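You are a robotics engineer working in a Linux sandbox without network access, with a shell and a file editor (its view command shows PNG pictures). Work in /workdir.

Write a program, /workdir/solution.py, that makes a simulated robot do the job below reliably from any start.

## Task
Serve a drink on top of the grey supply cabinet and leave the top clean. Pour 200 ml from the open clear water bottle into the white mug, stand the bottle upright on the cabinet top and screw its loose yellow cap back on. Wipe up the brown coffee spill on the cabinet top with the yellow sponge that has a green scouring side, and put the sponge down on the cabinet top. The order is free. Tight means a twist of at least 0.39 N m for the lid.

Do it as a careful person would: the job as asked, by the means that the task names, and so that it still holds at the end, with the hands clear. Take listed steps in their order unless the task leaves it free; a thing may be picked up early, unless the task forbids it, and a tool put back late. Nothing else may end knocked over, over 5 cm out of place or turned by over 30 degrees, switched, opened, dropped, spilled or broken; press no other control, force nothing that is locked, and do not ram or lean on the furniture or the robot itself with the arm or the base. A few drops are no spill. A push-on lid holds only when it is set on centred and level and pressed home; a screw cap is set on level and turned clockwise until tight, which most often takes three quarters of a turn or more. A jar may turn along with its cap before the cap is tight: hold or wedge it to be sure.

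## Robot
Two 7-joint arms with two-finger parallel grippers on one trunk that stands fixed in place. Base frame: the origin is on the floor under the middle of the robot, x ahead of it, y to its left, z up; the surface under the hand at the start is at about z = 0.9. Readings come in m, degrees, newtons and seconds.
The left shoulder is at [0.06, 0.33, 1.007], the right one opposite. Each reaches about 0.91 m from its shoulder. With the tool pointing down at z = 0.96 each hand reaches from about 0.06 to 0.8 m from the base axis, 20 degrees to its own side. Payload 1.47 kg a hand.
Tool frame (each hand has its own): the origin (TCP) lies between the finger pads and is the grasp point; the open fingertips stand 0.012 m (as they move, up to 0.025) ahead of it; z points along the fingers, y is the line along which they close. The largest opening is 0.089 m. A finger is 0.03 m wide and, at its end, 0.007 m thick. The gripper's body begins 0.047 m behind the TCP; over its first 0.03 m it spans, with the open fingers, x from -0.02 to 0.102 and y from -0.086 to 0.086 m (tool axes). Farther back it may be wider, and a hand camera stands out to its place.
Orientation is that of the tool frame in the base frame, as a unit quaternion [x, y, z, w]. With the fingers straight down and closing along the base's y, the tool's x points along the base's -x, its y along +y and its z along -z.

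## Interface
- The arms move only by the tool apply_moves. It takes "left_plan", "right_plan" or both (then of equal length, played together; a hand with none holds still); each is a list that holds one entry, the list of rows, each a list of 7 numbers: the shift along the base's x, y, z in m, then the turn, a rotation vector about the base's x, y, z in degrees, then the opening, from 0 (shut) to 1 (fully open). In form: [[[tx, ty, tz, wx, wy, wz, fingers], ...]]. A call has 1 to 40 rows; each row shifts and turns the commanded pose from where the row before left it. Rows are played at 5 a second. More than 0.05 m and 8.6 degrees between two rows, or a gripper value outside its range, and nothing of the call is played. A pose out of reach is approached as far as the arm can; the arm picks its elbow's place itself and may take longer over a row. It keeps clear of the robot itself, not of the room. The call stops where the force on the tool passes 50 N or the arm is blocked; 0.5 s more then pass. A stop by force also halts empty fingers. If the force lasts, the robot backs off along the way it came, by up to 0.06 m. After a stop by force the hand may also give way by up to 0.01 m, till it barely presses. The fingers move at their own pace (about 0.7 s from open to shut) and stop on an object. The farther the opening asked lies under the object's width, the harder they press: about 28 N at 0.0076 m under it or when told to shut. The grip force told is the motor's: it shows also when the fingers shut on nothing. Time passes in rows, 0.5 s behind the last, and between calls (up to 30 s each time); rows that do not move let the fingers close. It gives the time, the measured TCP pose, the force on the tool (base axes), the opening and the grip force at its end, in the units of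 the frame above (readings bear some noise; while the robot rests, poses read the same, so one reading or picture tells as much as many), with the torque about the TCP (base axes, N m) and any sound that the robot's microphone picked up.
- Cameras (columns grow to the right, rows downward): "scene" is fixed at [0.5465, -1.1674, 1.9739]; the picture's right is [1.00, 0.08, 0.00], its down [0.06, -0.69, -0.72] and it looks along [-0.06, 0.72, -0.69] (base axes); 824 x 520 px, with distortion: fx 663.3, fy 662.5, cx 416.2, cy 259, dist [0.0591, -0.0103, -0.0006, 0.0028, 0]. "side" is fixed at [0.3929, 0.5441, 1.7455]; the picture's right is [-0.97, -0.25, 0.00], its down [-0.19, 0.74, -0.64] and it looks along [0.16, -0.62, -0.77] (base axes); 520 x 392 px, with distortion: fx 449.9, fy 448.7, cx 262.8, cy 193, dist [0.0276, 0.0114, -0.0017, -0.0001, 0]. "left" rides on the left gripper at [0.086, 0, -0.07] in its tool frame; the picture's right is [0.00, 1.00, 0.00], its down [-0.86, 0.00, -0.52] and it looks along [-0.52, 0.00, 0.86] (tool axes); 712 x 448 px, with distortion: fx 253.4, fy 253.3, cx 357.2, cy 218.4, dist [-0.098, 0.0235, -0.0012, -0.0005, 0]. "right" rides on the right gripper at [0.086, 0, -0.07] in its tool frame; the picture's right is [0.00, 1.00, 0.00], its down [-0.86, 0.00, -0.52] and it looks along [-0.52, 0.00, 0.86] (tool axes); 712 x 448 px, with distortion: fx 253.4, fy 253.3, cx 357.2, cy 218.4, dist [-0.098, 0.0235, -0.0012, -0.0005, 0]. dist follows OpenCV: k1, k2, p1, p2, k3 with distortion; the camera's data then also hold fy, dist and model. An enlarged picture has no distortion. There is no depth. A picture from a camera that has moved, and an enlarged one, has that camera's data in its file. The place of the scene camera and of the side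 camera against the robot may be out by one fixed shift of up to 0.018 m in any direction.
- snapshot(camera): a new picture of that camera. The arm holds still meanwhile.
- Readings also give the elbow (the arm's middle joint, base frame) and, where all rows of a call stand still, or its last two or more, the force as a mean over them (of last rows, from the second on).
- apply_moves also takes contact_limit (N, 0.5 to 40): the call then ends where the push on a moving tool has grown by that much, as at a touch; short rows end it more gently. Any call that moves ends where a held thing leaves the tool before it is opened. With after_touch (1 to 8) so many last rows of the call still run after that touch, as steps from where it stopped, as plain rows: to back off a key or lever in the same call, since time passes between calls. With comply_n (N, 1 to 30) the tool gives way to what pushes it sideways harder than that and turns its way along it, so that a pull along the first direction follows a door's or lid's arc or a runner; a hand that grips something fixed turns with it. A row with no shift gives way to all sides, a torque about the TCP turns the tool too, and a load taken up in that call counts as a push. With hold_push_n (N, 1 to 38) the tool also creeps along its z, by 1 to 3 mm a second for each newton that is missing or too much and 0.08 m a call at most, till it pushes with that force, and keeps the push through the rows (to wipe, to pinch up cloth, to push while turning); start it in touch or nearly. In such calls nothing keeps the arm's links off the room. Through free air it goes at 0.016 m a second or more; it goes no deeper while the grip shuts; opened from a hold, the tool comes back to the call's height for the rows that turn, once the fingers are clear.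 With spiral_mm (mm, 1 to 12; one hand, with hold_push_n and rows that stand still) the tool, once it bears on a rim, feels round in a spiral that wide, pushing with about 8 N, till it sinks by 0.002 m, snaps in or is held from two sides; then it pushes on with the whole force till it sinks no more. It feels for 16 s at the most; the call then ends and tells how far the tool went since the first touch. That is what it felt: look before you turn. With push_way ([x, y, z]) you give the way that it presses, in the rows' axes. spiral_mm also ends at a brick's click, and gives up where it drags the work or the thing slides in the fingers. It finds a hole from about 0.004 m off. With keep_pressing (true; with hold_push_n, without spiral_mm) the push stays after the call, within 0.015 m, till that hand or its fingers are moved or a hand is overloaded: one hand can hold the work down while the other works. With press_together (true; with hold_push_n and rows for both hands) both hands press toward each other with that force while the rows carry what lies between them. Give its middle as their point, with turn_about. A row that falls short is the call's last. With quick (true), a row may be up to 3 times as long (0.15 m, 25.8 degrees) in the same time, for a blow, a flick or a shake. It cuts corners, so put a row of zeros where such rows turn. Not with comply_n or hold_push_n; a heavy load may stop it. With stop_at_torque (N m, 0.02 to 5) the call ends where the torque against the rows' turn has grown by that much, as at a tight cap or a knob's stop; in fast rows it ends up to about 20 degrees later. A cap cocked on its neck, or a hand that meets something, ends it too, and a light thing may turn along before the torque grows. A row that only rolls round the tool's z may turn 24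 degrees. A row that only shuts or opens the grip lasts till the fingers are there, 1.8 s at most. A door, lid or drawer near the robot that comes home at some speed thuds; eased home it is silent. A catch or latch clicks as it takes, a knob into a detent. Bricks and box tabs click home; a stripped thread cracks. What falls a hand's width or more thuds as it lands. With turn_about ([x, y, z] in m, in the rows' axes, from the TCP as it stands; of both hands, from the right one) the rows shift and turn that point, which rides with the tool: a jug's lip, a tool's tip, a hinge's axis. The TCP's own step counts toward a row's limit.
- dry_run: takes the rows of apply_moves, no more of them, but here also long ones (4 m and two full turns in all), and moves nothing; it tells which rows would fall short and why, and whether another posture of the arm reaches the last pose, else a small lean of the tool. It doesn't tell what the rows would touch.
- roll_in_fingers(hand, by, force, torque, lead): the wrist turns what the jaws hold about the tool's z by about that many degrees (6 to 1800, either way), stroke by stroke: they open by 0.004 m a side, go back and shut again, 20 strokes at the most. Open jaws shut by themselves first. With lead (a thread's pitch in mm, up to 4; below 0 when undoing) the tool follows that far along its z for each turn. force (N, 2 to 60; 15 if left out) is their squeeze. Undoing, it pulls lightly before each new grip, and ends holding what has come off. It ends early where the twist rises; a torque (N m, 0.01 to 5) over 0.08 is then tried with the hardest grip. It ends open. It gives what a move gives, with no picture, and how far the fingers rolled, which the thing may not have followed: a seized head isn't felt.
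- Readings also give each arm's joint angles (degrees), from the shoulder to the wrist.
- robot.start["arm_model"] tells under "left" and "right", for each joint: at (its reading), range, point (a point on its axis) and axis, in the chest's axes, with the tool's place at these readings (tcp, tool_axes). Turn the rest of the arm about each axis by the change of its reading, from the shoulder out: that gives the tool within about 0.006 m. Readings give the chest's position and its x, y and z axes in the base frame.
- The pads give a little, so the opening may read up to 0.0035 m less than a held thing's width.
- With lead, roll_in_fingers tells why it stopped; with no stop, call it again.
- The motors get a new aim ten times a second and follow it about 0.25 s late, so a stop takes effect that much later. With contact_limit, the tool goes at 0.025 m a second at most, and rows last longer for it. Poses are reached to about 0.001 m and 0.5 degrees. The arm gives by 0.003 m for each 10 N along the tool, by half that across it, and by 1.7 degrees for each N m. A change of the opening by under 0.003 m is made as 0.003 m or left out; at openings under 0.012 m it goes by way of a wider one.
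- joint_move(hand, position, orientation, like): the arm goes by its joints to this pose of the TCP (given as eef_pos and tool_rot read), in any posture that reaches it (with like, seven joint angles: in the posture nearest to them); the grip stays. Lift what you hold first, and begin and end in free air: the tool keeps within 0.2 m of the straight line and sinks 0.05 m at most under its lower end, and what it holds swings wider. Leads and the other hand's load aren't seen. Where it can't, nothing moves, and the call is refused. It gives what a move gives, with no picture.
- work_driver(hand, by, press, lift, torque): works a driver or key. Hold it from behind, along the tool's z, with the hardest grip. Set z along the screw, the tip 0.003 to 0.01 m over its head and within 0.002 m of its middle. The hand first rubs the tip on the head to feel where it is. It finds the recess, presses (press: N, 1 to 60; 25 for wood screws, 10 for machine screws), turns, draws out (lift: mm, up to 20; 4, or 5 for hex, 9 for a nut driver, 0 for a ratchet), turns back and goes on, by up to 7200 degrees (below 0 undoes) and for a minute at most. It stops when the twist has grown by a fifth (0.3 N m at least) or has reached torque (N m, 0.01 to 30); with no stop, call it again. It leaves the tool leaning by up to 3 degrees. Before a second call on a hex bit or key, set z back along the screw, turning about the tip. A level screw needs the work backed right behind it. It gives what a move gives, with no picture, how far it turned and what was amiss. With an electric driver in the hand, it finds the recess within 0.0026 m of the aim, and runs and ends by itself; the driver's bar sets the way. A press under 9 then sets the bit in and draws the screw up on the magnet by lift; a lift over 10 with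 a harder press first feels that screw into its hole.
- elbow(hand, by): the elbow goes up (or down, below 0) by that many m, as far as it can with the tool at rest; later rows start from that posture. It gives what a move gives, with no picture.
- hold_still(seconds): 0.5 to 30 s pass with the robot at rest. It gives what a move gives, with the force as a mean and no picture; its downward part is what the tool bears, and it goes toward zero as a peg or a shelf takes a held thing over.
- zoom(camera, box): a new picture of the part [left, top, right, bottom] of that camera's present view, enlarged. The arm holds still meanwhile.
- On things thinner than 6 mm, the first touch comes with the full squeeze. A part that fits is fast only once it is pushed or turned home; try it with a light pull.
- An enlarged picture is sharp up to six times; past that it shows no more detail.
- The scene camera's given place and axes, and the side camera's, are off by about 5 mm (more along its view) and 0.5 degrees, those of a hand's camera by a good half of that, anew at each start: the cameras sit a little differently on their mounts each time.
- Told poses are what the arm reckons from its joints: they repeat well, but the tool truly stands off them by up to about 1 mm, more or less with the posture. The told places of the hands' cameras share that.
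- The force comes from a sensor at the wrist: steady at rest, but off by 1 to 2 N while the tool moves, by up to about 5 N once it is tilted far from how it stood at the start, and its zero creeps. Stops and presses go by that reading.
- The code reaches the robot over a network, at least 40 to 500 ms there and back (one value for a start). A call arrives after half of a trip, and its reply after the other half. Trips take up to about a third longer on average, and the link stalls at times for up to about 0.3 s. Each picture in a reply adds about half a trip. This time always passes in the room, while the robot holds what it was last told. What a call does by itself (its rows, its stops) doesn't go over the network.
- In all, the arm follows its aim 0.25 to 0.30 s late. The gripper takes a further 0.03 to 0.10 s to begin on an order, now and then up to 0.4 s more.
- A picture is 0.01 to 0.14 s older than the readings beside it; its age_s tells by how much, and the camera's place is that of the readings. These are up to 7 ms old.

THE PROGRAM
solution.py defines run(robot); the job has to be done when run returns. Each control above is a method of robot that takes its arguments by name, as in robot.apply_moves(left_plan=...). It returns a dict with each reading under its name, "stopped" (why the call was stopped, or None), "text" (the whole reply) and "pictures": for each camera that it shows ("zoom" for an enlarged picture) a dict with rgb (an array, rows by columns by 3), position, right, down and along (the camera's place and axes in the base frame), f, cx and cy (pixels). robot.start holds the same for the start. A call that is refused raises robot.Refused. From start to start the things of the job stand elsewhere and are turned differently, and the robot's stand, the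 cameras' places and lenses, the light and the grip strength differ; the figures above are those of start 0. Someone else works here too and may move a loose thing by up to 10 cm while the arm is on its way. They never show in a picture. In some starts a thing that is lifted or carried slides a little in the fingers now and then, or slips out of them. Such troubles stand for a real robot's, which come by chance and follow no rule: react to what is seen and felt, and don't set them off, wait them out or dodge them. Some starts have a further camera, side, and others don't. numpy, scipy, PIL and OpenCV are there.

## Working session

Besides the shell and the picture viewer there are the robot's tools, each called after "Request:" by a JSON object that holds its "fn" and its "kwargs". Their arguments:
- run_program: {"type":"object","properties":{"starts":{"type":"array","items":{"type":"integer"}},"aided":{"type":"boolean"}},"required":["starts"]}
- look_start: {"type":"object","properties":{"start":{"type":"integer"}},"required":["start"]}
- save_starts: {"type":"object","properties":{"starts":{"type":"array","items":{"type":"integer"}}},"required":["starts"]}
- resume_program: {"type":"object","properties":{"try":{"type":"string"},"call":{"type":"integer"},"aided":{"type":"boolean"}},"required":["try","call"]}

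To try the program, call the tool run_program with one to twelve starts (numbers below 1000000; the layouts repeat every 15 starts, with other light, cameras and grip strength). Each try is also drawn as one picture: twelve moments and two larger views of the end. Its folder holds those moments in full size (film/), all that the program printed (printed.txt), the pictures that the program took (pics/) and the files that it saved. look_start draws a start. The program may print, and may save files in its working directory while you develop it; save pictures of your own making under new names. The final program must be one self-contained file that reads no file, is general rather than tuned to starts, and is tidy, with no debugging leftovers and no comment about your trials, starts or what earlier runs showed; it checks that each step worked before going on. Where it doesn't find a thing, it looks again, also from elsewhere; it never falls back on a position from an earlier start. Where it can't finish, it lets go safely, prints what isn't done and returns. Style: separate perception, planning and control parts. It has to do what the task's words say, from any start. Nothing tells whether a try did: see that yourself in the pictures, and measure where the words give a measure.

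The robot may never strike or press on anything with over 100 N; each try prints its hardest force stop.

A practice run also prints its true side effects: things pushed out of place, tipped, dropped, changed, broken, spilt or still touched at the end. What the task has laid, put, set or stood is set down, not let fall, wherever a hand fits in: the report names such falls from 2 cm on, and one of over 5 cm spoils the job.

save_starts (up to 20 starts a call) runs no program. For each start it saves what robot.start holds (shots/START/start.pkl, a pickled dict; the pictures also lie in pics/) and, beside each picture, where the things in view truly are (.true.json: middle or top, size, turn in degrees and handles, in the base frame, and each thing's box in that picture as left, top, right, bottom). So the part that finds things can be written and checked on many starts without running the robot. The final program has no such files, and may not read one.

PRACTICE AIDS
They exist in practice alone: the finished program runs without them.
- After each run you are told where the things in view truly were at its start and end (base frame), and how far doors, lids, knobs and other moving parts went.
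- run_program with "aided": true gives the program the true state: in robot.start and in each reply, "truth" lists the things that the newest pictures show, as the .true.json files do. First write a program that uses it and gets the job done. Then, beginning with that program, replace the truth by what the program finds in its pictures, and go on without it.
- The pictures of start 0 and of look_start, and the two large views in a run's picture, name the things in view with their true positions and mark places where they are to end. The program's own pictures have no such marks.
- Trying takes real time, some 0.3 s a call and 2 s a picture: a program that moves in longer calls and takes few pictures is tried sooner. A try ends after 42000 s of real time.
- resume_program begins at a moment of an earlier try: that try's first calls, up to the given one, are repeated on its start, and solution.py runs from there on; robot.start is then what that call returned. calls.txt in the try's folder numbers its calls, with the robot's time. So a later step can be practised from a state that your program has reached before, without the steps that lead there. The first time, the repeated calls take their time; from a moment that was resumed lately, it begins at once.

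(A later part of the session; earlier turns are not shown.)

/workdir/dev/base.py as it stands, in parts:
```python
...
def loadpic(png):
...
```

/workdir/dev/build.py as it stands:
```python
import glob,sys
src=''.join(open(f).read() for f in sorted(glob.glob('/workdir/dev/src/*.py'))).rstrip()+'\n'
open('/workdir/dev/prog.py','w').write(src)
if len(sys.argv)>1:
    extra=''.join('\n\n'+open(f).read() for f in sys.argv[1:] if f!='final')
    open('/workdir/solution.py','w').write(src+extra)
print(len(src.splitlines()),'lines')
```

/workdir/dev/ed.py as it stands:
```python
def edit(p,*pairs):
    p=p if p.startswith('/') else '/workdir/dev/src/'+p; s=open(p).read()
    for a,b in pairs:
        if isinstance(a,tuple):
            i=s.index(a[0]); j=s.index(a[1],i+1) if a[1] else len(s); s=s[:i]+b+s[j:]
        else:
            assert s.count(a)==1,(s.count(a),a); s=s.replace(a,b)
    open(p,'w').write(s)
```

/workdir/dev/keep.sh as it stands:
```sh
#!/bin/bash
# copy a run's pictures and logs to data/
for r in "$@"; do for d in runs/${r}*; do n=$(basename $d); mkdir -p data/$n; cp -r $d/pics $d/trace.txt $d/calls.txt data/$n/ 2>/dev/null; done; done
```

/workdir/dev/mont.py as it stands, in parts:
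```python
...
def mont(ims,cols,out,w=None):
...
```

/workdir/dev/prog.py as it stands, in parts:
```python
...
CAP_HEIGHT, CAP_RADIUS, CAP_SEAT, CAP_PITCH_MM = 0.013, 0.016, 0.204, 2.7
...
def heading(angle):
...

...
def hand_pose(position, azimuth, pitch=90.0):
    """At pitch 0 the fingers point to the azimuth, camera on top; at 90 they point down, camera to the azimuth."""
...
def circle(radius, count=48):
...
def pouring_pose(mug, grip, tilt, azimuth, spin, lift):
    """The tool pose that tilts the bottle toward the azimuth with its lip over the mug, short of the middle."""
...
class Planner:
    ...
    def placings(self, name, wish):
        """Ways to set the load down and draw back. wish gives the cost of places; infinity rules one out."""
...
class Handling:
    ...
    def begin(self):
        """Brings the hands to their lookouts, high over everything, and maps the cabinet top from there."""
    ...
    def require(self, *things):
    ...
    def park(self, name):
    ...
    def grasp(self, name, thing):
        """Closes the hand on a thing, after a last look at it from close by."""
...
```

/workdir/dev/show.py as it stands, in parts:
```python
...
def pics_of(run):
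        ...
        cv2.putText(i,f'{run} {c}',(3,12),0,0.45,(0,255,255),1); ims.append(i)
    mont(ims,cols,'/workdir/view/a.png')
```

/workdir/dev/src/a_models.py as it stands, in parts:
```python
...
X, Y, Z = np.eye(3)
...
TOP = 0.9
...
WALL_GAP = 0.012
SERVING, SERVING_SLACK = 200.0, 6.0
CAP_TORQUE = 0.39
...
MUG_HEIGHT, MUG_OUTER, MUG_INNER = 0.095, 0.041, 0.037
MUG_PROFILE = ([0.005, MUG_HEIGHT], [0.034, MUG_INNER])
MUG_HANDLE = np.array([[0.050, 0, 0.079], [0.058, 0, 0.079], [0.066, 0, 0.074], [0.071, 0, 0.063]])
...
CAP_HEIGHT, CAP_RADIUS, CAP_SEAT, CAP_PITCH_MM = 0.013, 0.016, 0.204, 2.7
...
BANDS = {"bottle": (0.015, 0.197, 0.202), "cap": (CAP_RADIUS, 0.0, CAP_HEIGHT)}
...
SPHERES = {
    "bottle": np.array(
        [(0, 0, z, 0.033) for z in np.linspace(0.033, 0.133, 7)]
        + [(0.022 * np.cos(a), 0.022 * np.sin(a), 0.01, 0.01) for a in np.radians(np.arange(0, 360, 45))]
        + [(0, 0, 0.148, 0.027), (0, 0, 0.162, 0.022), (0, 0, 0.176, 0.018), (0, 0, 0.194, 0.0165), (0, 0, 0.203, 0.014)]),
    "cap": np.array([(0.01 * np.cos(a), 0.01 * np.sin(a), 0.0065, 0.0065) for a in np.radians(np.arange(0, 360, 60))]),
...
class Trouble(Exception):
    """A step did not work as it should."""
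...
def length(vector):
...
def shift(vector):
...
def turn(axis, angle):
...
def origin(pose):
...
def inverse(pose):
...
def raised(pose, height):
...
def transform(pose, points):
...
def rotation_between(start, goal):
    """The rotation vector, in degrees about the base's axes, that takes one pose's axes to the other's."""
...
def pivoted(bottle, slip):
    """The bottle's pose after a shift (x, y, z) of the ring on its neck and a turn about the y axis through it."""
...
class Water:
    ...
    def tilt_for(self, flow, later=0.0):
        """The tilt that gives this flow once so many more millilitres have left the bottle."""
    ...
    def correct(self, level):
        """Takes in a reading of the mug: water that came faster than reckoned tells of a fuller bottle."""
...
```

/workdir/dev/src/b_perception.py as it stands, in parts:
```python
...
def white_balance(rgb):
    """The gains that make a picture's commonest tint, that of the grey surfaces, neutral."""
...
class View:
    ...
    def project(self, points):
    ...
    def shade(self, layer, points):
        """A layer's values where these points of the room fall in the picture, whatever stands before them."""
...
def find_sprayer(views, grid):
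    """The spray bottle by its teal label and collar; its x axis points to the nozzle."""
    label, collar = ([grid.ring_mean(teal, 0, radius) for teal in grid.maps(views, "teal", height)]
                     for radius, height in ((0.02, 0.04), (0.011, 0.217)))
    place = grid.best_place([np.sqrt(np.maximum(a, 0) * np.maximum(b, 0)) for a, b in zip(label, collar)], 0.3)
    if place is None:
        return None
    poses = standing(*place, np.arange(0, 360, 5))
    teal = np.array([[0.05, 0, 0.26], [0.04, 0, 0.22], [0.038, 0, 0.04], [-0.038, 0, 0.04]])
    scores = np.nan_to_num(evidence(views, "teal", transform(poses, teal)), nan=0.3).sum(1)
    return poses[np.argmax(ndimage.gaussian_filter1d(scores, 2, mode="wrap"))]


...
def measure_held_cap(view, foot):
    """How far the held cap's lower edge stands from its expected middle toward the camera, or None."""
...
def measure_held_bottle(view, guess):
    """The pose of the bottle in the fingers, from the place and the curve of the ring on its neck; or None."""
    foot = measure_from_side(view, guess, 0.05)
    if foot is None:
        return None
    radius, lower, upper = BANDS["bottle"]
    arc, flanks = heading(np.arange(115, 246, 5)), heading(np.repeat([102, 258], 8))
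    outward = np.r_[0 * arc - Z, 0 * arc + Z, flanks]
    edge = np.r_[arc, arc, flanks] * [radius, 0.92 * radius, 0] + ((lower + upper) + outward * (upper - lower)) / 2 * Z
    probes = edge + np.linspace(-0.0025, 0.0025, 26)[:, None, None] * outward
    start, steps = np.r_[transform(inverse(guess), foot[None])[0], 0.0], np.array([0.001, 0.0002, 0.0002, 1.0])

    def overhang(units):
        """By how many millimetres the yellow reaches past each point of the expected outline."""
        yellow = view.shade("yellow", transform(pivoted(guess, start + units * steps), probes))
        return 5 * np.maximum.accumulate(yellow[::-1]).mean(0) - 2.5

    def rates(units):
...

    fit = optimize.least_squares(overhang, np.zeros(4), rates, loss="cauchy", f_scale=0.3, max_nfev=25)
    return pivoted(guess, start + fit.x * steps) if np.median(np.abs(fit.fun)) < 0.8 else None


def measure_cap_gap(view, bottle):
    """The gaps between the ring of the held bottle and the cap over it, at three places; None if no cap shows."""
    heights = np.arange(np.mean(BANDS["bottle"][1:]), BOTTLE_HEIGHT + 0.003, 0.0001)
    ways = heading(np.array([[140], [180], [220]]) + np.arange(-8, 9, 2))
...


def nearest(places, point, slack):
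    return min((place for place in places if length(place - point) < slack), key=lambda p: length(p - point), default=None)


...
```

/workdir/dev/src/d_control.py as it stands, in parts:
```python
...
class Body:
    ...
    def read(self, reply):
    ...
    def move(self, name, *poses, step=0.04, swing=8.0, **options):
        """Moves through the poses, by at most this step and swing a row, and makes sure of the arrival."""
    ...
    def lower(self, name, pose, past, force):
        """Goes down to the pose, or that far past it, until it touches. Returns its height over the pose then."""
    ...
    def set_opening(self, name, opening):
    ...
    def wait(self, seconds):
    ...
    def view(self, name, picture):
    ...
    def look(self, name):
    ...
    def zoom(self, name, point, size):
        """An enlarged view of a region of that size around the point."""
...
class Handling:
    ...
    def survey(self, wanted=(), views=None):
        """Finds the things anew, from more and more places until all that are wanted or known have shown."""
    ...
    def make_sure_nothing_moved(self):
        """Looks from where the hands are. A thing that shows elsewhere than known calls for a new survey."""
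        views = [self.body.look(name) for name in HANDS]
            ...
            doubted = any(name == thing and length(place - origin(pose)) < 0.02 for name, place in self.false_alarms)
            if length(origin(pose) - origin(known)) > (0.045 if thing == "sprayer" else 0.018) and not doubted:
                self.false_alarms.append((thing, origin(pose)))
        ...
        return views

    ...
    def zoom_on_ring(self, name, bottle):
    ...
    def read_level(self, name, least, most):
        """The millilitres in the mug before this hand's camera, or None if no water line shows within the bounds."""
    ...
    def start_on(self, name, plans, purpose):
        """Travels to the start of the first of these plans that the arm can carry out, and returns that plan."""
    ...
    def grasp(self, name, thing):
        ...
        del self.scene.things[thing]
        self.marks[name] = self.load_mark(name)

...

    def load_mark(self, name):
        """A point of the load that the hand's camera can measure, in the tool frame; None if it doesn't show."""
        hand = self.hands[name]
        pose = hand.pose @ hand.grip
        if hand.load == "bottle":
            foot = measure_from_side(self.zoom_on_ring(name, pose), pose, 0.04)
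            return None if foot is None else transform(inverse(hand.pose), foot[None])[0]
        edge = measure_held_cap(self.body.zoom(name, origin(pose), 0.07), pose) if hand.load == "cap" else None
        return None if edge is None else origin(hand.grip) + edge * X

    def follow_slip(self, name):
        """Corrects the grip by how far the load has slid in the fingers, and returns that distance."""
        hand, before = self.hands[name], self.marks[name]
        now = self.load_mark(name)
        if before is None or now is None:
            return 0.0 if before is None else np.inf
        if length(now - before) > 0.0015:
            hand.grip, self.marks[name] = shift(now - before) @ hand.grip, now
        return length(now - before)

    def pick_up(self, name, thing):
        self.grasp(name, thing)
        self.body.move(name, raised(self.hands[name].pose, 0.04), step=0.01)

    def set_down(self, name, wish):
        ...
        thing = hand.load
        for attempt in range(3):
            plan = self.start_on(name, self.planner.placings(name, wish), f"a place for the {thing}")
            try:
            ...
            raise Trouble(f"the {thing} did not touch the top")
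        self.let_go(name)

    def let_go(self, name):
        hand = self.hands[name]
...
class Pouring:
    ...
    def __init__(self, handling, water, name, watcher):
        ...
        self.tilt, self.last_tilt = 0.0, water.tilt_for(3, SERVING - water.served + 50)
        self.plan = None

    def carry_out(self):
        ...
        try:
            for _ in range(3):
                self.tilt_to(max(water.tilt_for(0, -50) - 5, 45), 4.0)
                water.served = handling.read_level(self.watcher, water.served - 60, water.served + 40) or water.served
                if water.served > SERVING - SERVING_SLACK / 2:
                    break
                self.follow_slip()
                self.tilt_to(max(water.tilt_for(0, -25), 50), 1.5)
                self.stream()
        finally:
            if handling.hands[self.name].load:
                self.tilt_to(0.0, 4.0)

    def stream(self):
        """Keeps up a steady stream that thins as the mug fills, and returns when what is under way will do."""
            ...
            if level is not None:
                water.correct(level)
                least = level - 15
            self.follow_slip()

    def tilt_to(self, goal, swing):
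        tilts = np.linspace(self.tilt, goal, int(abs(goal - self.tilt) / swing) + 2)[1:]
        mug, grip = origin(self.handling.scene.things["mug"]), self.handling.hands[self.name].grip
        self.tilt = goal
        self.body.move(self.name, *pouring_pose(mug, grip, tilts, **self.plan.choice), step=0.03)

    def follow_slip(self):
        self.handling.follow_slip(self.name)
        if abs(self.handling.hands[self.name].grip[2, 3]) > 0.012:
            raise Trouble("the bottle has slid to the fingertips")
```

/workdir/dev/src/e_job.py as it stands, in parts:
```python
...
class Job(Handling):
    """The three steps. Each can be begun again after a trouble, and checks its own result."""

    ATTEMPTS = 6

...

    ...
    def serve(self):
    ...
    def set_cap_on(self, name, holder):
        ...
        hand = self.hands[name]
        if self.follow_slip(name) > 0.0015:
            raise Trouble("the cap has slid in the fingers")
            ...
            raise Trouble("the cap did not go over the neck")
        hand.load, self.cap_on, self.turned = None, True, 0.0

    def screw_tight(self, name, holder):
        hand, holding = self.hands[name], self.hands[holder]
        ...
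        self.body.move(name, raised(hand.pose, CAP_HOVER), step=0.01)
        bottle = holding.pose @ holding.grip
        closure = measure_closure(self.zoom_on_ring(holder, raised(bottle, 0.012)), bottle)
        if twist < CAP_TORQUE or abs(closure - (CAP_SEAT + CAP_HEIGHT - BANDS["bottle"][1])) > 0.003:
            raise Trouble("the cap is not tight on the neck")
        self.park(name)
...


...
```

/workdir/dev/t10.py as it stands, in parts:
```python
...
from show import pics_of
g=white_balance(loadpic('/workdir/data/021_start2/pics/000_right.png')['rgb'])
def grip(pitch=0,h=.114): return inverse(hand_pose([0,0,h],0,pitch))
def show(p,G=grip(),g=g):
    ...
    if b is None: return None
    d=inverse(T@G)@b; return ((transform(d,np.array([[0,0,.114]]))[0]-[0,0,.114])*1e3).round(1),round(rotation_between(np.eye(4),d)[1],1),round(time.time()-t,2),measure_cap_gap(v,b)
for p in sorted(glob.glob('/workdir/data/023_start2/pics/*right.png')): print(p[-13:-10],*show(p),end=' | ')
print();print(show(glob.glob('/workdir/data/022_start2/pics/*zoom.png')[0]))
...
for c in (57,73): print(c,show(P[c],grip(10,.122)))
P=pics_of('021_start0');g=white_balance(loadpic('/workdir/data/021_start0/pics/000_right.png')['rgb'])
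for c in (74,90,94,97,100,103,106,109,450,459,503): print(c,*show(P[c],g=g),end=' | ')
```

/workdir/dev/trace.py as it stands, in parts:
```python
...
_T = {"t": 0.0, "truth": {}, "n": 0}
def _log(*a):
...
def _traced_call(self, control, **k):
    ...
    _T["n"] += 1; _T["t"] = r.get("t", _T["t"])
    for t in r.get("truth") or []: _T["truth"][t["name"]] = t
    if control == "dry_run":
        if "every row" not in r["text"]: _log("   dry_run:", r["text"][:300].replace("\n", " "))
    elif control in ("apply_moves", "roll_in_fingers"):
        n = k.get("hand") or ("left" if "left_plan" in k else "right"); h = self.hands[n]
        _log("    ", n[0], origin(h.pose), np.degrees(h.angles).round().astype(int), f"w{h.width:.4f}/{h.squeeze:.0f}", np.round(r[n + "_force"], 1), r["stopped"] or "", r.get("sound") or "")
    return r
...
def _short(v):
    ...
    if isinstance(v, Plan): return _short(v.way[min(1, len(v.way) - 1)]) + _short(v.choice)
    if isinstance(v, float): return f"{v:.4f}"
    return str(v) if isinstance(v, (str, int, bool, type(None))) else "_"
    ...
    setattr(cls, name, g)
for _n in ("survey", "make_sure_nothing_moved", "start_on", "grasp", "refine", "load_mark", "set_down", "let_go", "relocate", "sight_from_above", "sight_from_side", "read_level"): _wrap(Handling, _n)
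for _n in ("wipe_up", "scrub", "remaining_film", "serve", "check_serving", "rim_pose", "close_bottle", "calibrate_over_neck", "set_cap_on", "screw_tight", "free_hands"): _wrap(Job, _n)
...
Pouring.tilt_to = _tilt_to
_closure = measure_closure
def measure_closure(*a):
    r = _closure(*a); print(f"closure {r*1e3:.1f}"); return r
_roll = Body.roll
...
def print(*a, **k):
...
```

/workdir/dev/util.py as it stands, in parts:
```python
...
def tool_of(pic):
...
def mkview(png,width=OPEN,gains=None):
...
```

```bash
cd /workdir/dev && python - <<'E'
from ed import edit
edit('a_models.py',
("SERVING, SERVING_SLACK = 200.0, 6.0","SERVING, SERVING_SLACK = 200.0, 8.0\nSWELL = 7.5  # under the stream, the water stands higher on the mug's wall by this much"),
)
edit('b_perception.py',
('''    fit = optimize.least_squares(overhang, np.zeros(4), rates, loss="cauchy", f_scale=0.3, max_nfev=25)
''','''    fits = [optimize.least_squares(overhang, np.array([0, 0, -pivot / 2, pivot]), rates, loss="soft_l1", f_scale=0.3, max_nfev=15)
            for pivot in (-20.0, 0.0, 15.0)]
    fit = min(fits, key=lambda fit: fit.cost)
'''),
("def measure_cap_gap(",'''def slipped(grip, before, now):
    """The bottle's pose in the tool frame once it has slid as from one sighting to the next.

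    The ring's shift is measured well and the turn less so; it is held to what a pivot on the pads would give.
    """
    ring = BANDS["bottle"][1] * Z[None]
    moved = (transform(now, ring) - transform(before, ring))[0] @ grip[:3, :3] * (X + Z)
    swing = np.degrees(moved[0] / length(transform(grip, ring)[0]))
    return pivoted(grip, np.r_[moved, np.clip(rotation_between(before, now) @ grip[:3, 1], *sorted((0, swing)))])


def measure_cap_gap('''),
('''its x axis points to the nozzle."""
''','''its x axis points to the nozzle."""
    views = [view for view in views if view.place[2] > TOP + 0.3]
    if not views:
        return None
'''))
edit('d_control.py',
(("    def load_mark(","    def pick_up("),'''    def load_mark(self, name):
        """The pose of the load in the tool frame as the hand's camera shows it, errors included; or None."""
        hand = self.hands[name]
        pose = hand.pose @ hand.grip
        if hand.load == "bottle":
            seen = measure_held_bottle(self.body.look(name), pose)
            return None if seen is None else inverse(hand.pose) @ seen
        edge = measure_held_cap(self.body.zoom(name, origin(pose), 0.07), pose) if hand.load == "cap" else None
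        return None if edge is None else shift(edge * X) @ hand.grip

    def follow_slip(self, name):
        """Corrects the grip by how the load has slid since it was taken. Returns how far at the pads, and its turn."""
        hand, (first, mark) = self.hands[name], self.marks[name]
        now = None if mark is None else self.load_mark(name)
        if now is None:
            return (0.0, 0.0) if mark is None else (np.inf, 0.0)
        grip = slipped(first, mark, now) if hand.load == "bottle" else now @ inverse(mark) @ first
        spheres = SPHERES[hand.load][:, :3]
        if length(transform(grip, spheres[-1:]) - transform(hand.grip, spheres[-1:])) > 0.0012:
            hand.grip = grip
        return length(origin(hand.grip @ inverse(first))), length(rotation_between(first, hand.grip))

'''),
("        self.marks[name] = self.load_mark(name)","        self.marks[name] = grip, self.load_mark(name)"),
(("        for attempt in range(3):\n            plan = self.start_on(name, self.planner.placings","        self.let_go(name)\n\n    def let_go"),'''        for _ in range(5):
            self.follow_slip(name)
            grip = hand.grip
            plan = self.start_on(name, self.planner.placings(name, wish), f"a place for the {thing}")
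            try:
                self.make_sure_nothing_moved()
            except Trouble:
                self.survey()
                continue
            self.follow_slip(name)
            if hand.grip is not grip:
                continue
            self.body.move(name, raised(plan.way[1], 0.025), step=0.01)
            touched = np.isfinite(self.body.lower(name, plan.way[1], 0.012, 3.5))
            self.follow_slip(name)
            if touched and length(rotation_between(grip, hand.grip)) < 3:
                return self.let_go(name)
            self.body.move(name, plan.way[0], step=0.01)
        raise Trouble(f"the {thing} did not come to stand on the top")
#DEL'''),
("#DEL        self.let_go(name)\n",""),
(("            for _ in range(3):\n                self.tilt_to(max(","        finally:"),'''            self.tilt_to(max(water.tilt_for(0, -50) - 5, 45), 4.0)
            for _ in range(3):
                water.served = handling.read_level(self.watcher, water.served - 60, water.served + 40) or water.served
                if water.served > SERVING - SERVING_SLACK / 2:
                    break
                self.follow_slip()
                self.tilt_to(max(water.tilt_for(0, -25), 50), 1.5)
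                self.stream()
                self.tilt_to(max(water.tilt_for(0, -50) - 5, 45), 4.0)
                self.body.wait(8)
'''),
("                water.correct(level)\n","                water.correct(level - SWELL)\n"),
(("        self.handling.follow_slip(self.name)\n        if abs(",None),'''        slide, pivot = self.handling.follow_slip(self.name)
        if slide > 0.012 or pivot > 10:
            raise Trouble("the bottle has slid too far in the fingers")
        self.grip = self.handling.hands[self.name].grip


'''),
('''        mug, grip = origin(self.handling.scene.things["mug"]), self.handling.hands[self.name].grip
        self.tilt = goal
        self.body.move(self.name, *pouring_pose(mug, grip, tilts''','''        mug, self.tilt = origin(self.handling.scene.things["mug"]), goal
        self.body.move(self.name, *pouring_pose(mug, self.grip, tilts'''),
("        self.plan = None\n","        self.grip, self.plan = handling.hands[name].grip, None\n"),
('''        try:
            self.tilt_to(max(water''','''        self.follow_slip()
        try:
            self.tilt_to(max(water'''),
)
edit('e_job.py',
("ATTEMPTS = 6","ATTEMPTS = 8"),
("        if self.follow_slip(name) > 0.0015:","        if self.follow_slip(name)[0] > 0.0025:"),
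("        hand.load, self.cap_on, self.turned = None, True, 0.0\n","        hand.load, self.cap_on, self.turned = None, True, 0.0\n        self.body.set_opening(name, 0.45)\n"),
(("        bottle = holding.pose @ holding.grip\n        closure","            raise Trouble(\"the cap is not tight"),'''        bottle = holding.pose @ holding.grip if self.marks[holder][1] is None else holding.pose @ self.marks[holder][1]
        gaps = measure_cap_gap(self.zoom_on_ring(holder, bottle), bottle)
        if twist < CAP_TORQUE or gaps is None or gaps.max() > CAP_SEAT - BANDS["bottle"][2] + 0.001:
'''))
s=open('trace.py').read()
s=s.replace('''_closure = measure_closure
def measure_closure(*a):
    r = _closure(*a); print(f"closure {r*1e3:.1f}"); return r''','''_gap = measure_cap_gap
def measure_cap_gap(*a):
    r = _gap(*a); print("gap", r); return r''').replace('"load_mark"','"follow_slip"').replace("    if isinstance(v, float): return","    if isinstance(v, tuple): return ','.join(map(_short, v))\n    if isinstance(v, float): return")
open('trace.py','w').write(s)
E
cd .. && python dev/build.py && cd dev && python t10.py | tail -n +2 | cut -c1-900; cat exp_cal.py
```

```text
1710 lines
(array([10.7,  0.1, -5.2]), np.float64(-13.7), 0.08, None)
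116 (array([-2.6,  0.2, -3.5]), np.float64(4.5), 0.09, None)
173 (array([ 4.4,  0.3, -2.9]), np.float64(0.8), 0.09, None)
189 None
233 (array([ 27.1,   1.5, -12.8]), np.float64(-15.5), 0.09, None)
318 (array([ 3.1,  0.1, -3.1]), np.float64(1.2), 0.1, None)
334 (array([-0.2,  0.2, -3.3]), np.float64(3.2), 0.13, None)
338 (array([ 1. ,  0.2, -3.3]), np.float64(2.6), 0.08, None)
341 (array([ 1.1,  0.2, -3.4]), np.float64(2.8), 0.1, None)
536 (array([-12.3,   0. ,   7.5]), np.float64(6.6), 0.09, None)
57 (array([18.9,  0.2, -1.1]), np.float64(-4.9), 0.11, None)
73 (array([12.4,  0.1, -2.6]), np.float64(-2.8), 0.12, None)
74 [-2.2  2.2  0.8] 4.4 0.12 None | 90 [-8.8  2.2  0.6] 8.4 0.11 None | 94 [3.8 2.1 0.8] 0.1 0.11 None | 97 [5.4 2.1 1.1] -1.0 0.14 None | 100 [1.8 2.1 0.6] 1.5 0.11 None | 103 [1.2 2.2 0.5] 1.7 0.09 None | 106 [2.4 2.3 0.6] 1.3 0.11 None | 109 [2.9 2.1 0.7] 0.8 0.08 None | 450 [-8.4  2.2  0.6] 6.7 0.14 None | 459 [25.8  2.2  7.2] -16.3 0.07 [0.0021 0.0018 0.0022] | 503 [23.2  2.2  7. ] -16.2 0.07 [0.002  0.0018 0.0022] | 
def run(robot):
    job = Job(robot); job.begin(); b = job.body
    job.require("bottle", "mug"); job.park("left"); job.grasp("right", "bottle")
    hand = job.hands["right"]; place = hand.pose.copy()
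    def weigh(n):
        seq = []
        for i in range(n):
            b.move("right", raised(place, 0.012), step=0.006); seq.append(b.pull("right"))
            b.move("right", raised(place, 0.0005), step=0.004)
            load, hand.load = hand.load, None
            b.set_opening("right", 0.8); 
            b.move("right", raised(place, 0.003), step=0.003); b.move("right", place, step=0.003); seq.append(b.pull("right"))
            b.set_opening("right", 0.0); hand.load = load
        seq = np.array(seq); d = (seq[2::2] + seq[:-2:2]) / 2 - seq[1:-1:2]
        print("WEIGH", (d.mean() / 9.81e-3).round(1), "+-", (d.std() / 9.81e-3 / len(d) ** .5).round(1), "mark", job.load_mark("right"))
        _log(seq.round(2))
        b.move("right", raised(place, 0.04), step=0.01)
        return d.mean() / 9.81e-3
    w = weigh(24)
    mug = origin(job.scene.things["mug"])
    def level():
        view = b.zoom("left", mug + MUG_HEIGHT * Z, 0.12); foot = measure_mug(view, standing(*mug[:2]))
        v = None if foot is None else measure_serving(view, foot)
        return None if v is None else round(v, 1)
    for aim in (90, 150, 200, 250):
        tilt = job.water.tilt_for(w - 25 - aim)
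        plan = job.start_on("right", job.planner.pours("right", 95), "the mug")
        job.start_on("left", job.planner.watches("left", job.planner.swept("right", plan.way[:-1])), "view")
        pose = lambda a, c, s: pouring_pose(mug, hand.grip, np.linspace(a, c, int(abs(c - a) / s) + 2)[1:], **plan.choice)
        b.move("right", *pose(0, tilt - 14, 4)); b.move("right", *pose(tilt - 14, tilt - 8, 1)); b.move("right", *pose(tilt - 8, tilt, 0.3))
        ls = [level()]
        for s in (2, 2, 4, 8, 16):
            b.wait(s); ls.append(level())
        b.move("right", *pose(tilt, 0, 4)); b.wait(2)
        print("TILT", round(tilt, 1), "model kept", round(job.water.kept_at(tilt)), "levels", ls, "after", level())
        job.park("left"); job.travel("right", raised(place, 0.04))
        weigh(24)
```

```bash
cd /workdir/dev && cat > t12.py <<'E'
from util import *
from show import pics_of
def grip(pitch=0,h=.114): return inverse(hand_pose([0,0,h],0,pitch))
def draw(p,g,G=grip()):
    v=mkview(p,gains=g); T=tool_of(loadpic(p)); b=measure_held_bottle(v,T@G)
    pts=v.project(transform(b,np.concatenate([heading(np.arange(102,259,6))*[.015,.0138,0]+h*Z for h in(.197,.202)])))
    lo=pts.min(0);hi=pts.max(0);w=hi[0]-lo[0];s=380/w;c=(lo+hi)/2;M=np.array([[s,0,235-s*c[0]],[0,s,95-s*c[1]]])
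    a=cv2.warpAffine(cv2.imread(p),M,(470,190));y=cv2.warpAffine(np.uint8(v.layers['yellow']*255)[...,None].repeat(3,2),M,(470,190))
    for q in pts*s+M[:,2]: cv2.circle(y,tuple(np.int32(q)),2,(0,0,255),-1)
    return np.vstack([a,y])
g2=white_balance(loadpic('/workdir/data/021_start2/pics/000_right.png')['rgb']);g0=white_balance(loadpic('/workdir/data/021_start0/pics/000_right.png')['rgb'])
P=pics_of('021_start0');fs=sorted(glob.glob('/workdir/data/023_start2/pics/*right.png'))
mont([draw(P[90],g0),draw(fs[1],g2),draw(fs[-1],g2)],3,'/workdir/view/a.png')
E
python t12.py
```

```text
(no output)
```

View /workdir/view/a.png

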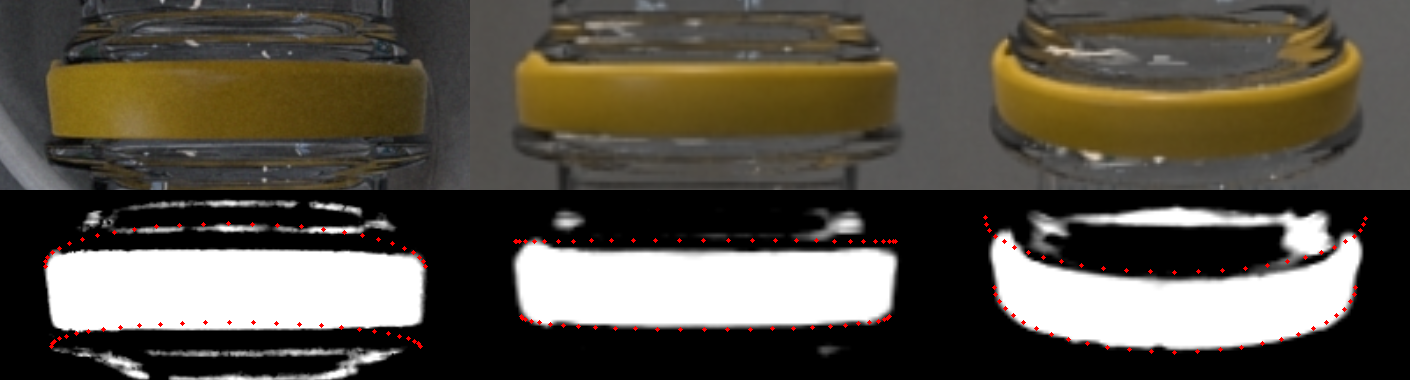

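```bash
cd /workdir/dev && python - <<'E'
from ed import edit
edit('b_perception.py',
(("    radius, lower, upper = BANDS[\"bottle\"]\n    arc","    start, steps ="),'''    radius, lower, upper = BANDS["bottle"] - np.array([0, 0, 0.0007])  # the ring's upper edge is rounded
    arc, flanks = heading(np.arange(120, 241, 4)), heading(np.repeat([102, 258], 8))
    outward = np.r_[0 * arc - Z, 0 * arc + Z, flanks]
    edge = np.r_[arc, arc, flanks] * [radius, 0.92 * radius, 0] + (lower + upper + outward * (upper - lower)) / 2 * Z
    probes = edge + np.linspace(-0.0025, 0.0025, 26)[:, None, None] * outward
'''),
("        return 5 * np.maximum.accumulate(yellow[::-1]).mean(0) - 2.5","        return 2.5 * (np.minimum.accumulate(yellow[13:]).mean(0) + np.maximum.accumulate(yellow[12::-1]).mean(0) - 1)"),
)
E
cd .. && python dev/build.py && cd dev && sed -i 's/,round(time.time()-t,2),measure_cap_gap(v,b)//' t10.py && python t10.py | sed 's/np.float64//;s/array//'
```

```text
1710 lines
215 [ 6.1  0.4 -2.6] -0.2 | 217 [ 5.7  0.4 -2.6] -0.1 | 219 [ 5.9  0.4 -2.6] -0.1 | 221 [ 6.4  0.2 -6. ] -1.4 | 223 [ 6.7  0.2 -6. ] -1.6 | 225 [ 5.2  0.2 -6.1] -0.9 | 227 [ 4.8  0.1 -6.1] -0.7 | 229 [ 4.3  0.1 -6.2] -0.5 | 232 [ 5.5  0.2 -6.3] -0.7 | 234 [ 5.7  0.3 -6.2] -1.0 | 236 [ 5.6  0.2 -6.3] -0.7 | 238 [ 6.4  0.2 -5.3] -7.9 | 240 [ 8.9  0.1 -4.7] -9.4 | 242 [ 7.9  0.2 -4.8] -9.0 | 244 [ 5.9  0.1 -5.6] -7.4 | 246 [ 5.9  0.2 -5.7] -7.3 | 248 [ 8.2  0.3 -5.1] -8.8 | 251 [ 7.8  0.3 -5.4] -8.3 | 253 [ 8.   0.3 -5.2] -8.7 | 255 [ 6.3  0.2 -5.3] -7.9 | 257 [ 8.9  0.1 -4.7] -9.4 | 
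(([ 7.5,  0. , -5.6]), (-12.1))
116 (([ 6.2,  0.2, -2.5]), (-1.1))
173 (([ 7. ,  0.3, -2.6]), (-0.6))
189 None
233 (([ 23.4,   1.5, -11.6]), (-15.2))
318 (([ 5.6,  0.2, -2.7]), (-0.4))
334 (([ 5.8,  0.2, -2.6]), (-0.6))
338 (([ 5.6,  0.1, -2.8]), (-0.1))
341 (([ 5.4,  0.1, -2.8]), (-0.1))
536 (([24.5, -0. ,  6.9]), (-20.3))
57 (([10.7,  0.1, -2.5]), (0.8))
73 (([ 3.1,  0.2, -4. ]), (3.9))
74 [5.7 2.2 1.6] -0.6 | 90 [4.4 2.2 1.4] -0.0 | 94 [3.7 2.1 1.3] 0.3 | 97 [3.9 2.2 1.3] 0.3 | 100 [3.4 2.1 1.2] 0.6 | 103 [3.9 2.2 1.3] 0.3 | 106 [4.  2.2 1.3] 0.3 | 109 [3.8 2.2 1.3] 0.4 | 450 [2.2 2.3 1.7] -0.5 | 459 [1.1 2.1 1.6] -0.3 | 503 [-3.1  2.2  1.3] 1.1 | 
```

```bash
cd /workdir/dev && python - <<'E'
from ed import edit
edit('b_perception.py',
(("    heights = np.arange(np.mean(BANDS","def nearest("),'''    heights = np.arange(BANDS["bottle"][1] - 0.009, CAP_SEAT + CAP_HEIGHT, 0.0001)
    ways = heading(np.array([[145], [180], [215]]) + np.arange(-8, 9, 2))
    yellow = view.shade("yellow", transform(bottle, BANDS["bottle"][0] * ways + heights[:, None, None, None] * Z)).mean(2) > 0.6
    edges = [heights[1:][np.diff(ndimage.binary_opening(column, iterations=10))] for column in yellow.T]
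    return None if min(map(len, edges)) < 3 else np.array([edge[2] - edge[1] for edge in edges])


'''))
edit('e_job.py',
("holding.pose @ holding.grip if self.marks[holder][1] is None else holding.pose @ self.marks[holder][1]","holding.pose @ holding.grip"))
E
cat > exp_cal.py <<'E'
def run(robot):
    job = Job(robot); job.begin(); b = job.body; hand = job.hands["right"]
    def weigh(n):
        job.require("bottle", "mug"); job.park("left"); job.grasp("right", "bottle")
        place = hand.pose.copy(); seq = []; op = b.openings["right"]
        for i in range(n):
            b.move("right", raised(place, 0.012), step=0.006); seq.append(b.weigh("right"))
            b.move("right", raised(place, 0.0005), step=0.004)
            load, hand.load = hand.load, None
            b.set_opening("right", 0.8); place = place @ shift(0.0003 * Z)
            b.move("right", raised(place, 0.003), step=0.003); b.move("right", place, step=0.003); seq.append(b.weigh("right"))
            b.set_opening("right", op); hand.load = load
        seq = np.array(seq); d = (seq[2::2] + seq[:-2:2]) / 2 - seq[1:-1:2]
        print("WEIGH", d.mean().round(1), "+-", (d.std() / len(d) ** .5).round(1), "slip", job.follow_slip("right"))
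        _log(seq.round(0))
        job.let_go("right"); job.park("right")
    weigh(20)
    job.serve()
    weigh(20)
E
cd .. && python dev/build.py dev/trace.py dev/exp_cal.py && cd dev && python - <<'E'
from util import *
from show import pics_of
for run,cs in (('021_start2',(536,318,116)),('021_start0',(459,503,450,90))):
    P=pics_of(run);g=white_balance(loadpic(f'/workdir/data/{run}/pics/000_right.png')['rgb'])
    for c in cs: print(run,c,measure_cap_gap(mkview(P[c],gains=g),tool_of(loadpic(P[c]))@inverse(hand_pose([0,0,.122 if c==536 else .114],0,0))))
E
```

```text
1710 lines
021_start2 536 [0.0015 0.0016 0.0017]
021_start2 318 None
021_start2 116 None
021_start0 459 [0.0019 0.0017 0.0019]
021_start0 503 [0.0019 0.0018 0.002 ]
021_start0 450 None
021_start0 90 None
```

Request:
{"fn": "run_program", "kwargs": {"starts": [1,3,5], "aided": true}}

```text
start 1: the program ran to its end; ended at 641 s after 508 calls; force stops 0; side effects: sponge was laid on the spill, not wiped over it; picture: runs/024_start1/film.png
truly, at the start (base frame, m): water bottle middle [0.537, -0.092, 1.006], turned 162.0 degrees; mug middle [0.501, 0.105, 0.947], turned 88.0 degrees; supply cabinet top top [0.523, -0.18, 0.9], turned -90.0 degrees; sponge middle [0.4, 0.11, 0.916]; spray bottle trigger middle [0.62, 0.147, 1.125], turned to -0.0 degrees (shut 0.0, open 20.0); spray bottle middle [0.62, 0.11, 1.035], turned -90.0 degrees; lid middle [0.43, -0.12, 0.906], turned 90.0 degrees
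truly, at the end (base frame, m): water bottle middle [0.351, -0.016, 1.006], turned -173.0 degrees; mug middle [0.501, 0.105, 0.947], turned 88.0 degrees; supply cabinet top top [0.523, -0.18, 0.9], turned -90.0 degrees; sponge middle [0.4, 0.11, 0.916]; spray bottle trigger middle [0.62, 0.147, 1.125], turned to -0.0 degrees (shut 0.0, open 20.0); dust cloth middle [0.519, -0.349, 0.903], its own corners [[0.674, -0.508, 0.903], [0.677, -0.205, 0.903], [0.373, -0.197, 0.904], [0.371, -0.499, 0.904]], 100% lying open
truly, parts that move: spray bottle trigger turns from 0 (shut) to 20 (open) degrees: -0 at the start, -0 to -0 on the way, -0 at the end
WEIGH 415.0 +- 2.5 slip (np.float64(0.004702720466336082), np.float64(0.0))
pour: level 202 weighed 194 total 372->379 51s grip 18.0
checked 202
WEIGH 221.1 +- 2.5 slip (np.float64(1.3877793983733958e-17), np.float64(0.0))

start 3: the program crashed; ended at 53 s after 36 calls; force stops 0; side effects: sponge was laid on the spill, not wiped over it; picture: runs/024_start3/film.png
truly, at the start (base frame, m): water bottle middle [0.559, -0.098, 1.006], turned -87.0 degrees; mug middle [0.711, -0.028, 0.947], turned 79.0 degrees; supply cabinet top top [0.573, -0.18, 0.9], turned -90.0 degrees; sponge middle [0.449, 0.095, 0.916]; spray bottle trigger middle [0.67, 0.147, 1.125], turned to -0.0 degrees (shut 0.0, open 20.0); lid middle [0.48, -0.12, 0.906], turned 90.0 degrees
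truly, at the end (base frame, m): water bottle middle [0.559, -0.098, 1.006], turned -87.0 degrees; mug middle [0.711, -0.028, 0.947], turned 79.0 degrees; supply cabinet top top [0.573, -0.18, 0.9], turned -90.0 degrees; sponge middle [0.449, 0.095, 0.916]; lid middle [0.48, -0.12, 0.906], turned 90.0 degrees; dust cloth middle [0.569, -0.349, 0.903], its own corners [[0.725, -0.507, 0.903], [0.727, -0.205, 0.903], [0.423, -0.197, 0.904], [0.421, -0.499, 0.904]], 100% lying open; spray bottle middle [0.67, 0.11, 1.035], turned -90.0 degrees; spray bottle trigger middle [0.67, 0.147, 1.125], turned to -0.0 degrees (shut 0.0, open 20.0)
truly, parts that move: spray bottle trigger turns from 0 (shut) to 20 (open) degrees: -0 at the start, -0 to -0 on the way, -0 at the end
Traceback (most recent call last):
  File "solution.py", line 1796, in run
    weigh(20)
    ~~~~~^^^^
  File "solution.py", line 1783, in weigh
    job.require("bottle", "mug"); job.park("left"); job.grasp("right", "bottle")
                                                    ~~~~~~~~~^^^^^^^^^^^^^^^^^^^
  File "solution.py", line 1746, in g
    r = f(self, *a, **k)
  File "solution.py", line 1320, in grasp
    views = self.make_sure_nothing_moved()
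  File "solution.py", line 1746, in g
    r = f(self, *a, **k)
  File "solution.py", line 1259, in make_sure_nothing_moved
    raise Trouble(f"the {thing} is not where it was")
<run_path>.Trouble: the sprayer is not where it was

start 5: the program ran to its end; ended at 652 s after 493 calls; force stops 0; side effects: sponge was laid on the spill, not wiped over it; picture: runs/024_start5/film.png
truly, at the start (base frame, m): water bottle middle [0.555, -0.19, 1.006], turned 52.0 degrees; mug middle [0.53, -0.012, 0.947], turned 90.0 degrees; supply cabinet top top [0.523, -0.23, 0.9], turned -90.0 degrees; sponge middle [0.381, 0.065, 0.916]; spray bottle trigger middle [0.62, 0.097, 1.125], turned to -0.0 degrees (shut 0.0, open 20.0); spray bottle middle [0.62, 0.06, 1.035], turned -90.0 degrees; lid middle [0.43, -0.17, 0.906], turned 90.0 degrees
truly, at the end (base frame, m): water bottle middle [0.347, -0.051, 1.006], turned 95.0 degrees; mug middle [0.53, -0.012, 0.947], turned 90.0 degrees; supply cabinet top top [0.523, -0.23, 0.9], turned -90.0 degrees; sponge middle [0.381, 0.065, 0.916]; lid middle [0.43, -0.17, 0.906], turned 90.0 degrees; spray bottle trigger middle [0.62, 0.097, 1.125], turned to -0.0 degrees (shut 0.0, open 20.0); dust cloth middle [0.519, -0.399, 0.903], its own corners [[0.674, -0.558, 0.903], [0.677, -0.255, 0.903], [0.373, -0.247, 0.904], [0.371, -0.549, 0.904]], 100% lying open
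truly, parts that move: spray bottle trigger turns from 0 (shut) to 20 (open) degrees: -0 at the start, -0 to -0 on the way, -0 at the end
WEIGH 394.2 +- 4.4 slip (np.float64(0.0010370739581420899), np.float64(0.8687046521212042))
pour: level 197 weighed 192 total 328->371 59s grip 15.9
checked 200
WEIGH 204.7 +- 3.4 slip (np.float64(0.0032790488770200864), np.float64(0.13283002923024984))
```

```bash
cd /workdir; dev/keep.sh 024; cd dev; sed -i 's/MUG_PROFILE = (\[0.005,/MUG_PROFILE = ([0.007,/' src/a_models.py; python build.py; python t11.py 024_start3; grep "< survey" ../data/024_start3/trace.txt; python show.py 024_start3 2 712 35 36; grep -E "tilt|< read_level|< follow" ../data/024_start5/trace.txt | cut -c1-80 | tr '\n' ';'
```

```text
1710 lines
024_start3 36 the sprayer  [0.04  0.036] L [0.21 0.34 1.35] [0.04  0.036] R [ 0.49 -0.25  1.1 ] None
[14 18s] < survey {mug:[ 0.7069 -0.0484  0.9   ], bottle:[ 0.5588 -0.0995  0.9   ], cap:[ 0.4814 -0.1215  0.9   ], sponge:[0.45   0.0924 0.9   ], sprayer:[0.6504 0.1004 0.9   ]}
[30 40s] < survey {mug:[ 0.7059 -0.0475  0.9   ], bottle:[ 0.5588 -0.0993  0.9   ], cap:[ 0.4813 -0.1218  0.9   ], sponge:[0.4496 0.0925 0.9   ], sprayer:[0.6501 0.1001 0.9   ]}
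[181 247s] < follow_slip 0.0010,0.8687;[218 297s] < follow_slip 0.0000,0.0000;[219 300s] tilt 0.0->72.8 served 0.0 total 328 flow 0.0;[222 304s] < follow_slip 0.0000,0.0000;[222 304s] tilt 72.8->79.2 served 0.0 total 328 flow 0.0;[223 306s] tilt 79.2->82.2 served 0.0 total 328 flow 0.0;[226 308s] < follow_slip 0.0000,0.0000;[226 308s] tilt 82.2->85.0 served 2.2 total 328 flow 2.1;[228 310s] < read_level 43.1552;[229 310s] < follow_slip 0.0000,0.0000;[229 310s] tilt 85.0->85.6 served 35.7 total 348 flow 11.8;[231 312s] < read_level 67.4547;[232 312s] < follow_slip 0.0000,0.0000;[232 312s] tilt 85.6->86.3 served 60.0 total 356 flow 11.0;[234 313s] < read_level 93.0130;[235 313s] < follow_slip 0.0000,0.0000;[235 313s] tilt 86.3->86.9 served 85.5 total 368 flow 11.5;[237 315s] < read_level 112.1592;[238 315s] < follow_slip 0.0000,0.0000;[238 315s] tilt 86.9->87.7 served 104.7 total 370 flow 10.6;[240 316s] < read_level 127.6080;[241 316s] < follow_slip 0.0014,0.0000;[241 316s] tilt 87.7->88.4 served 120.1 total 367 flow 10.5;[243 318s] < read_level 143.1746;[244 318s] < follow_slip 0.0014,0.0000;[244 318s] tilt 88.4->89.2 served 135.7 total 366 flow 10.8;[246 319s] < read_level 163.7851;[247 319s] < follow_slip 0.0014,0.0000;[247 319s] tilt 89.2->89.2 served 156.3 total 368 flow 10.5;[249 320s] < read_level 168.7225;[250 320s] < follow_slip 0.0014,0.0000;[250 320s] tilt 89.2->89.6 served 161.2 total 359 flow 7.4;[252 322s] < read_level 193.5838;[253 322s] < follow_slip 0.0014,0.0000;[253 322s] tilt 89.6->79.3 served 186.1 total 378 flow 7.8;[256 332s] < read_level 191.5842;[257 332s] < follow_slip 0.0014,0.0000;[257 332s] tilt 79.3->85.4 served 191.6 total 383 flow 0.0;[258 334s] tilt 85.4->88.2 served 191.6 total 383 flow 0.0;[260 336s] < read_level 192.5838;[261 336s] < follow_slip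 0.0014,0.0000;[261 336s] tilt 88.2->88.6 served 185.1 total 372 flow 1.9;[263 337s] < read_level 192.5838;[264 337s] < follow_slip 0.0014,0.0000;[264 337s] tilt 88.6->88.8 served 185.1 total 368 flow 2.6;[266 339s] < read_level 201.6010;[267 339s] < follow_slip 0.0014,0.0000;[267 339s] tilt 88.8->88.7 served 194.1 total 375 flow 2.8;[269 340s] < read_level 202.6053;[270 340s] < follow_slip 0.0014,0.0000;[270 340s] tilt 88.7->88.8 served 195.1 total 372 flow 2.0;[272 341s] < read_level 205.6209;[273 341s] < follow_slip 0.0014,0.0000;[273 341s] tilt 88.8->80.1 served 198.1 total 372 flow 2.1;[276 352s] < read_level 196.5868;[276 352s] tilt 80.1->0.0 served 196.6 total 371 flow 0.0;[281 362s] < follow_slip 0.0014,0.0000;[288 368s] < follow_slip 0.0014,0.0000;[291 373s] < follow_slip 0.0014,0.0000;[308 397s] < read_level 199.5939;[489 643s] < follow_slip 0.0033,0.1328;
```

View /workdir/view/a.png

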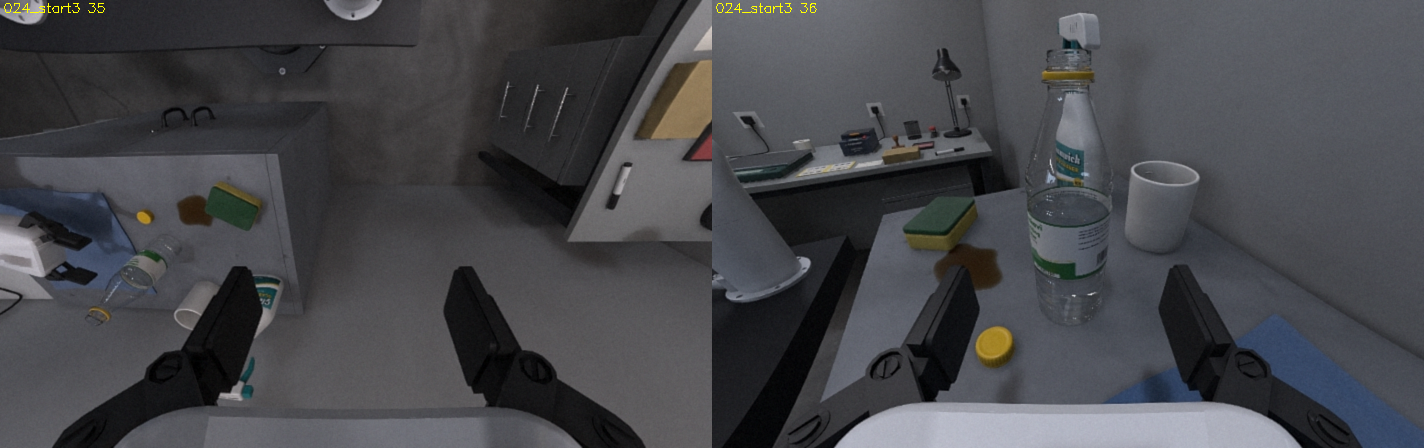

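```bash
cd /workdir/dev && python - <<'E'
from ed import edit
edit('d_control.py',('(0.045 if thing == "sprayer"','(0.06 if thing == "sprayer"'))
edit('/workdir/dev/trace.py',('''    for t in r.get("truth") or []: _T["truth"][t["name"]] = t
''','''    for t in r.get("truth") or []:
        if t["name"] in ("lid", "mug", "water bottle", "sponge", "spray bottle") and "centre" in t:
            o = _T["truth"].get(t["name"])
            if o is None or length(np.array(o["centre"]) - t["centre"]) > 0.003:
                _T["truth"][t["name"]] = t; _log("TRUTH", t["name"], np.array(t["centre"]), t.get("tilt", ""))
'''),('''print("gap", r)''','''print("gap", None if r is None else (r * 1e3).round(1))'''))
E
python build.py trace.py
```

```text
1710 lines
```

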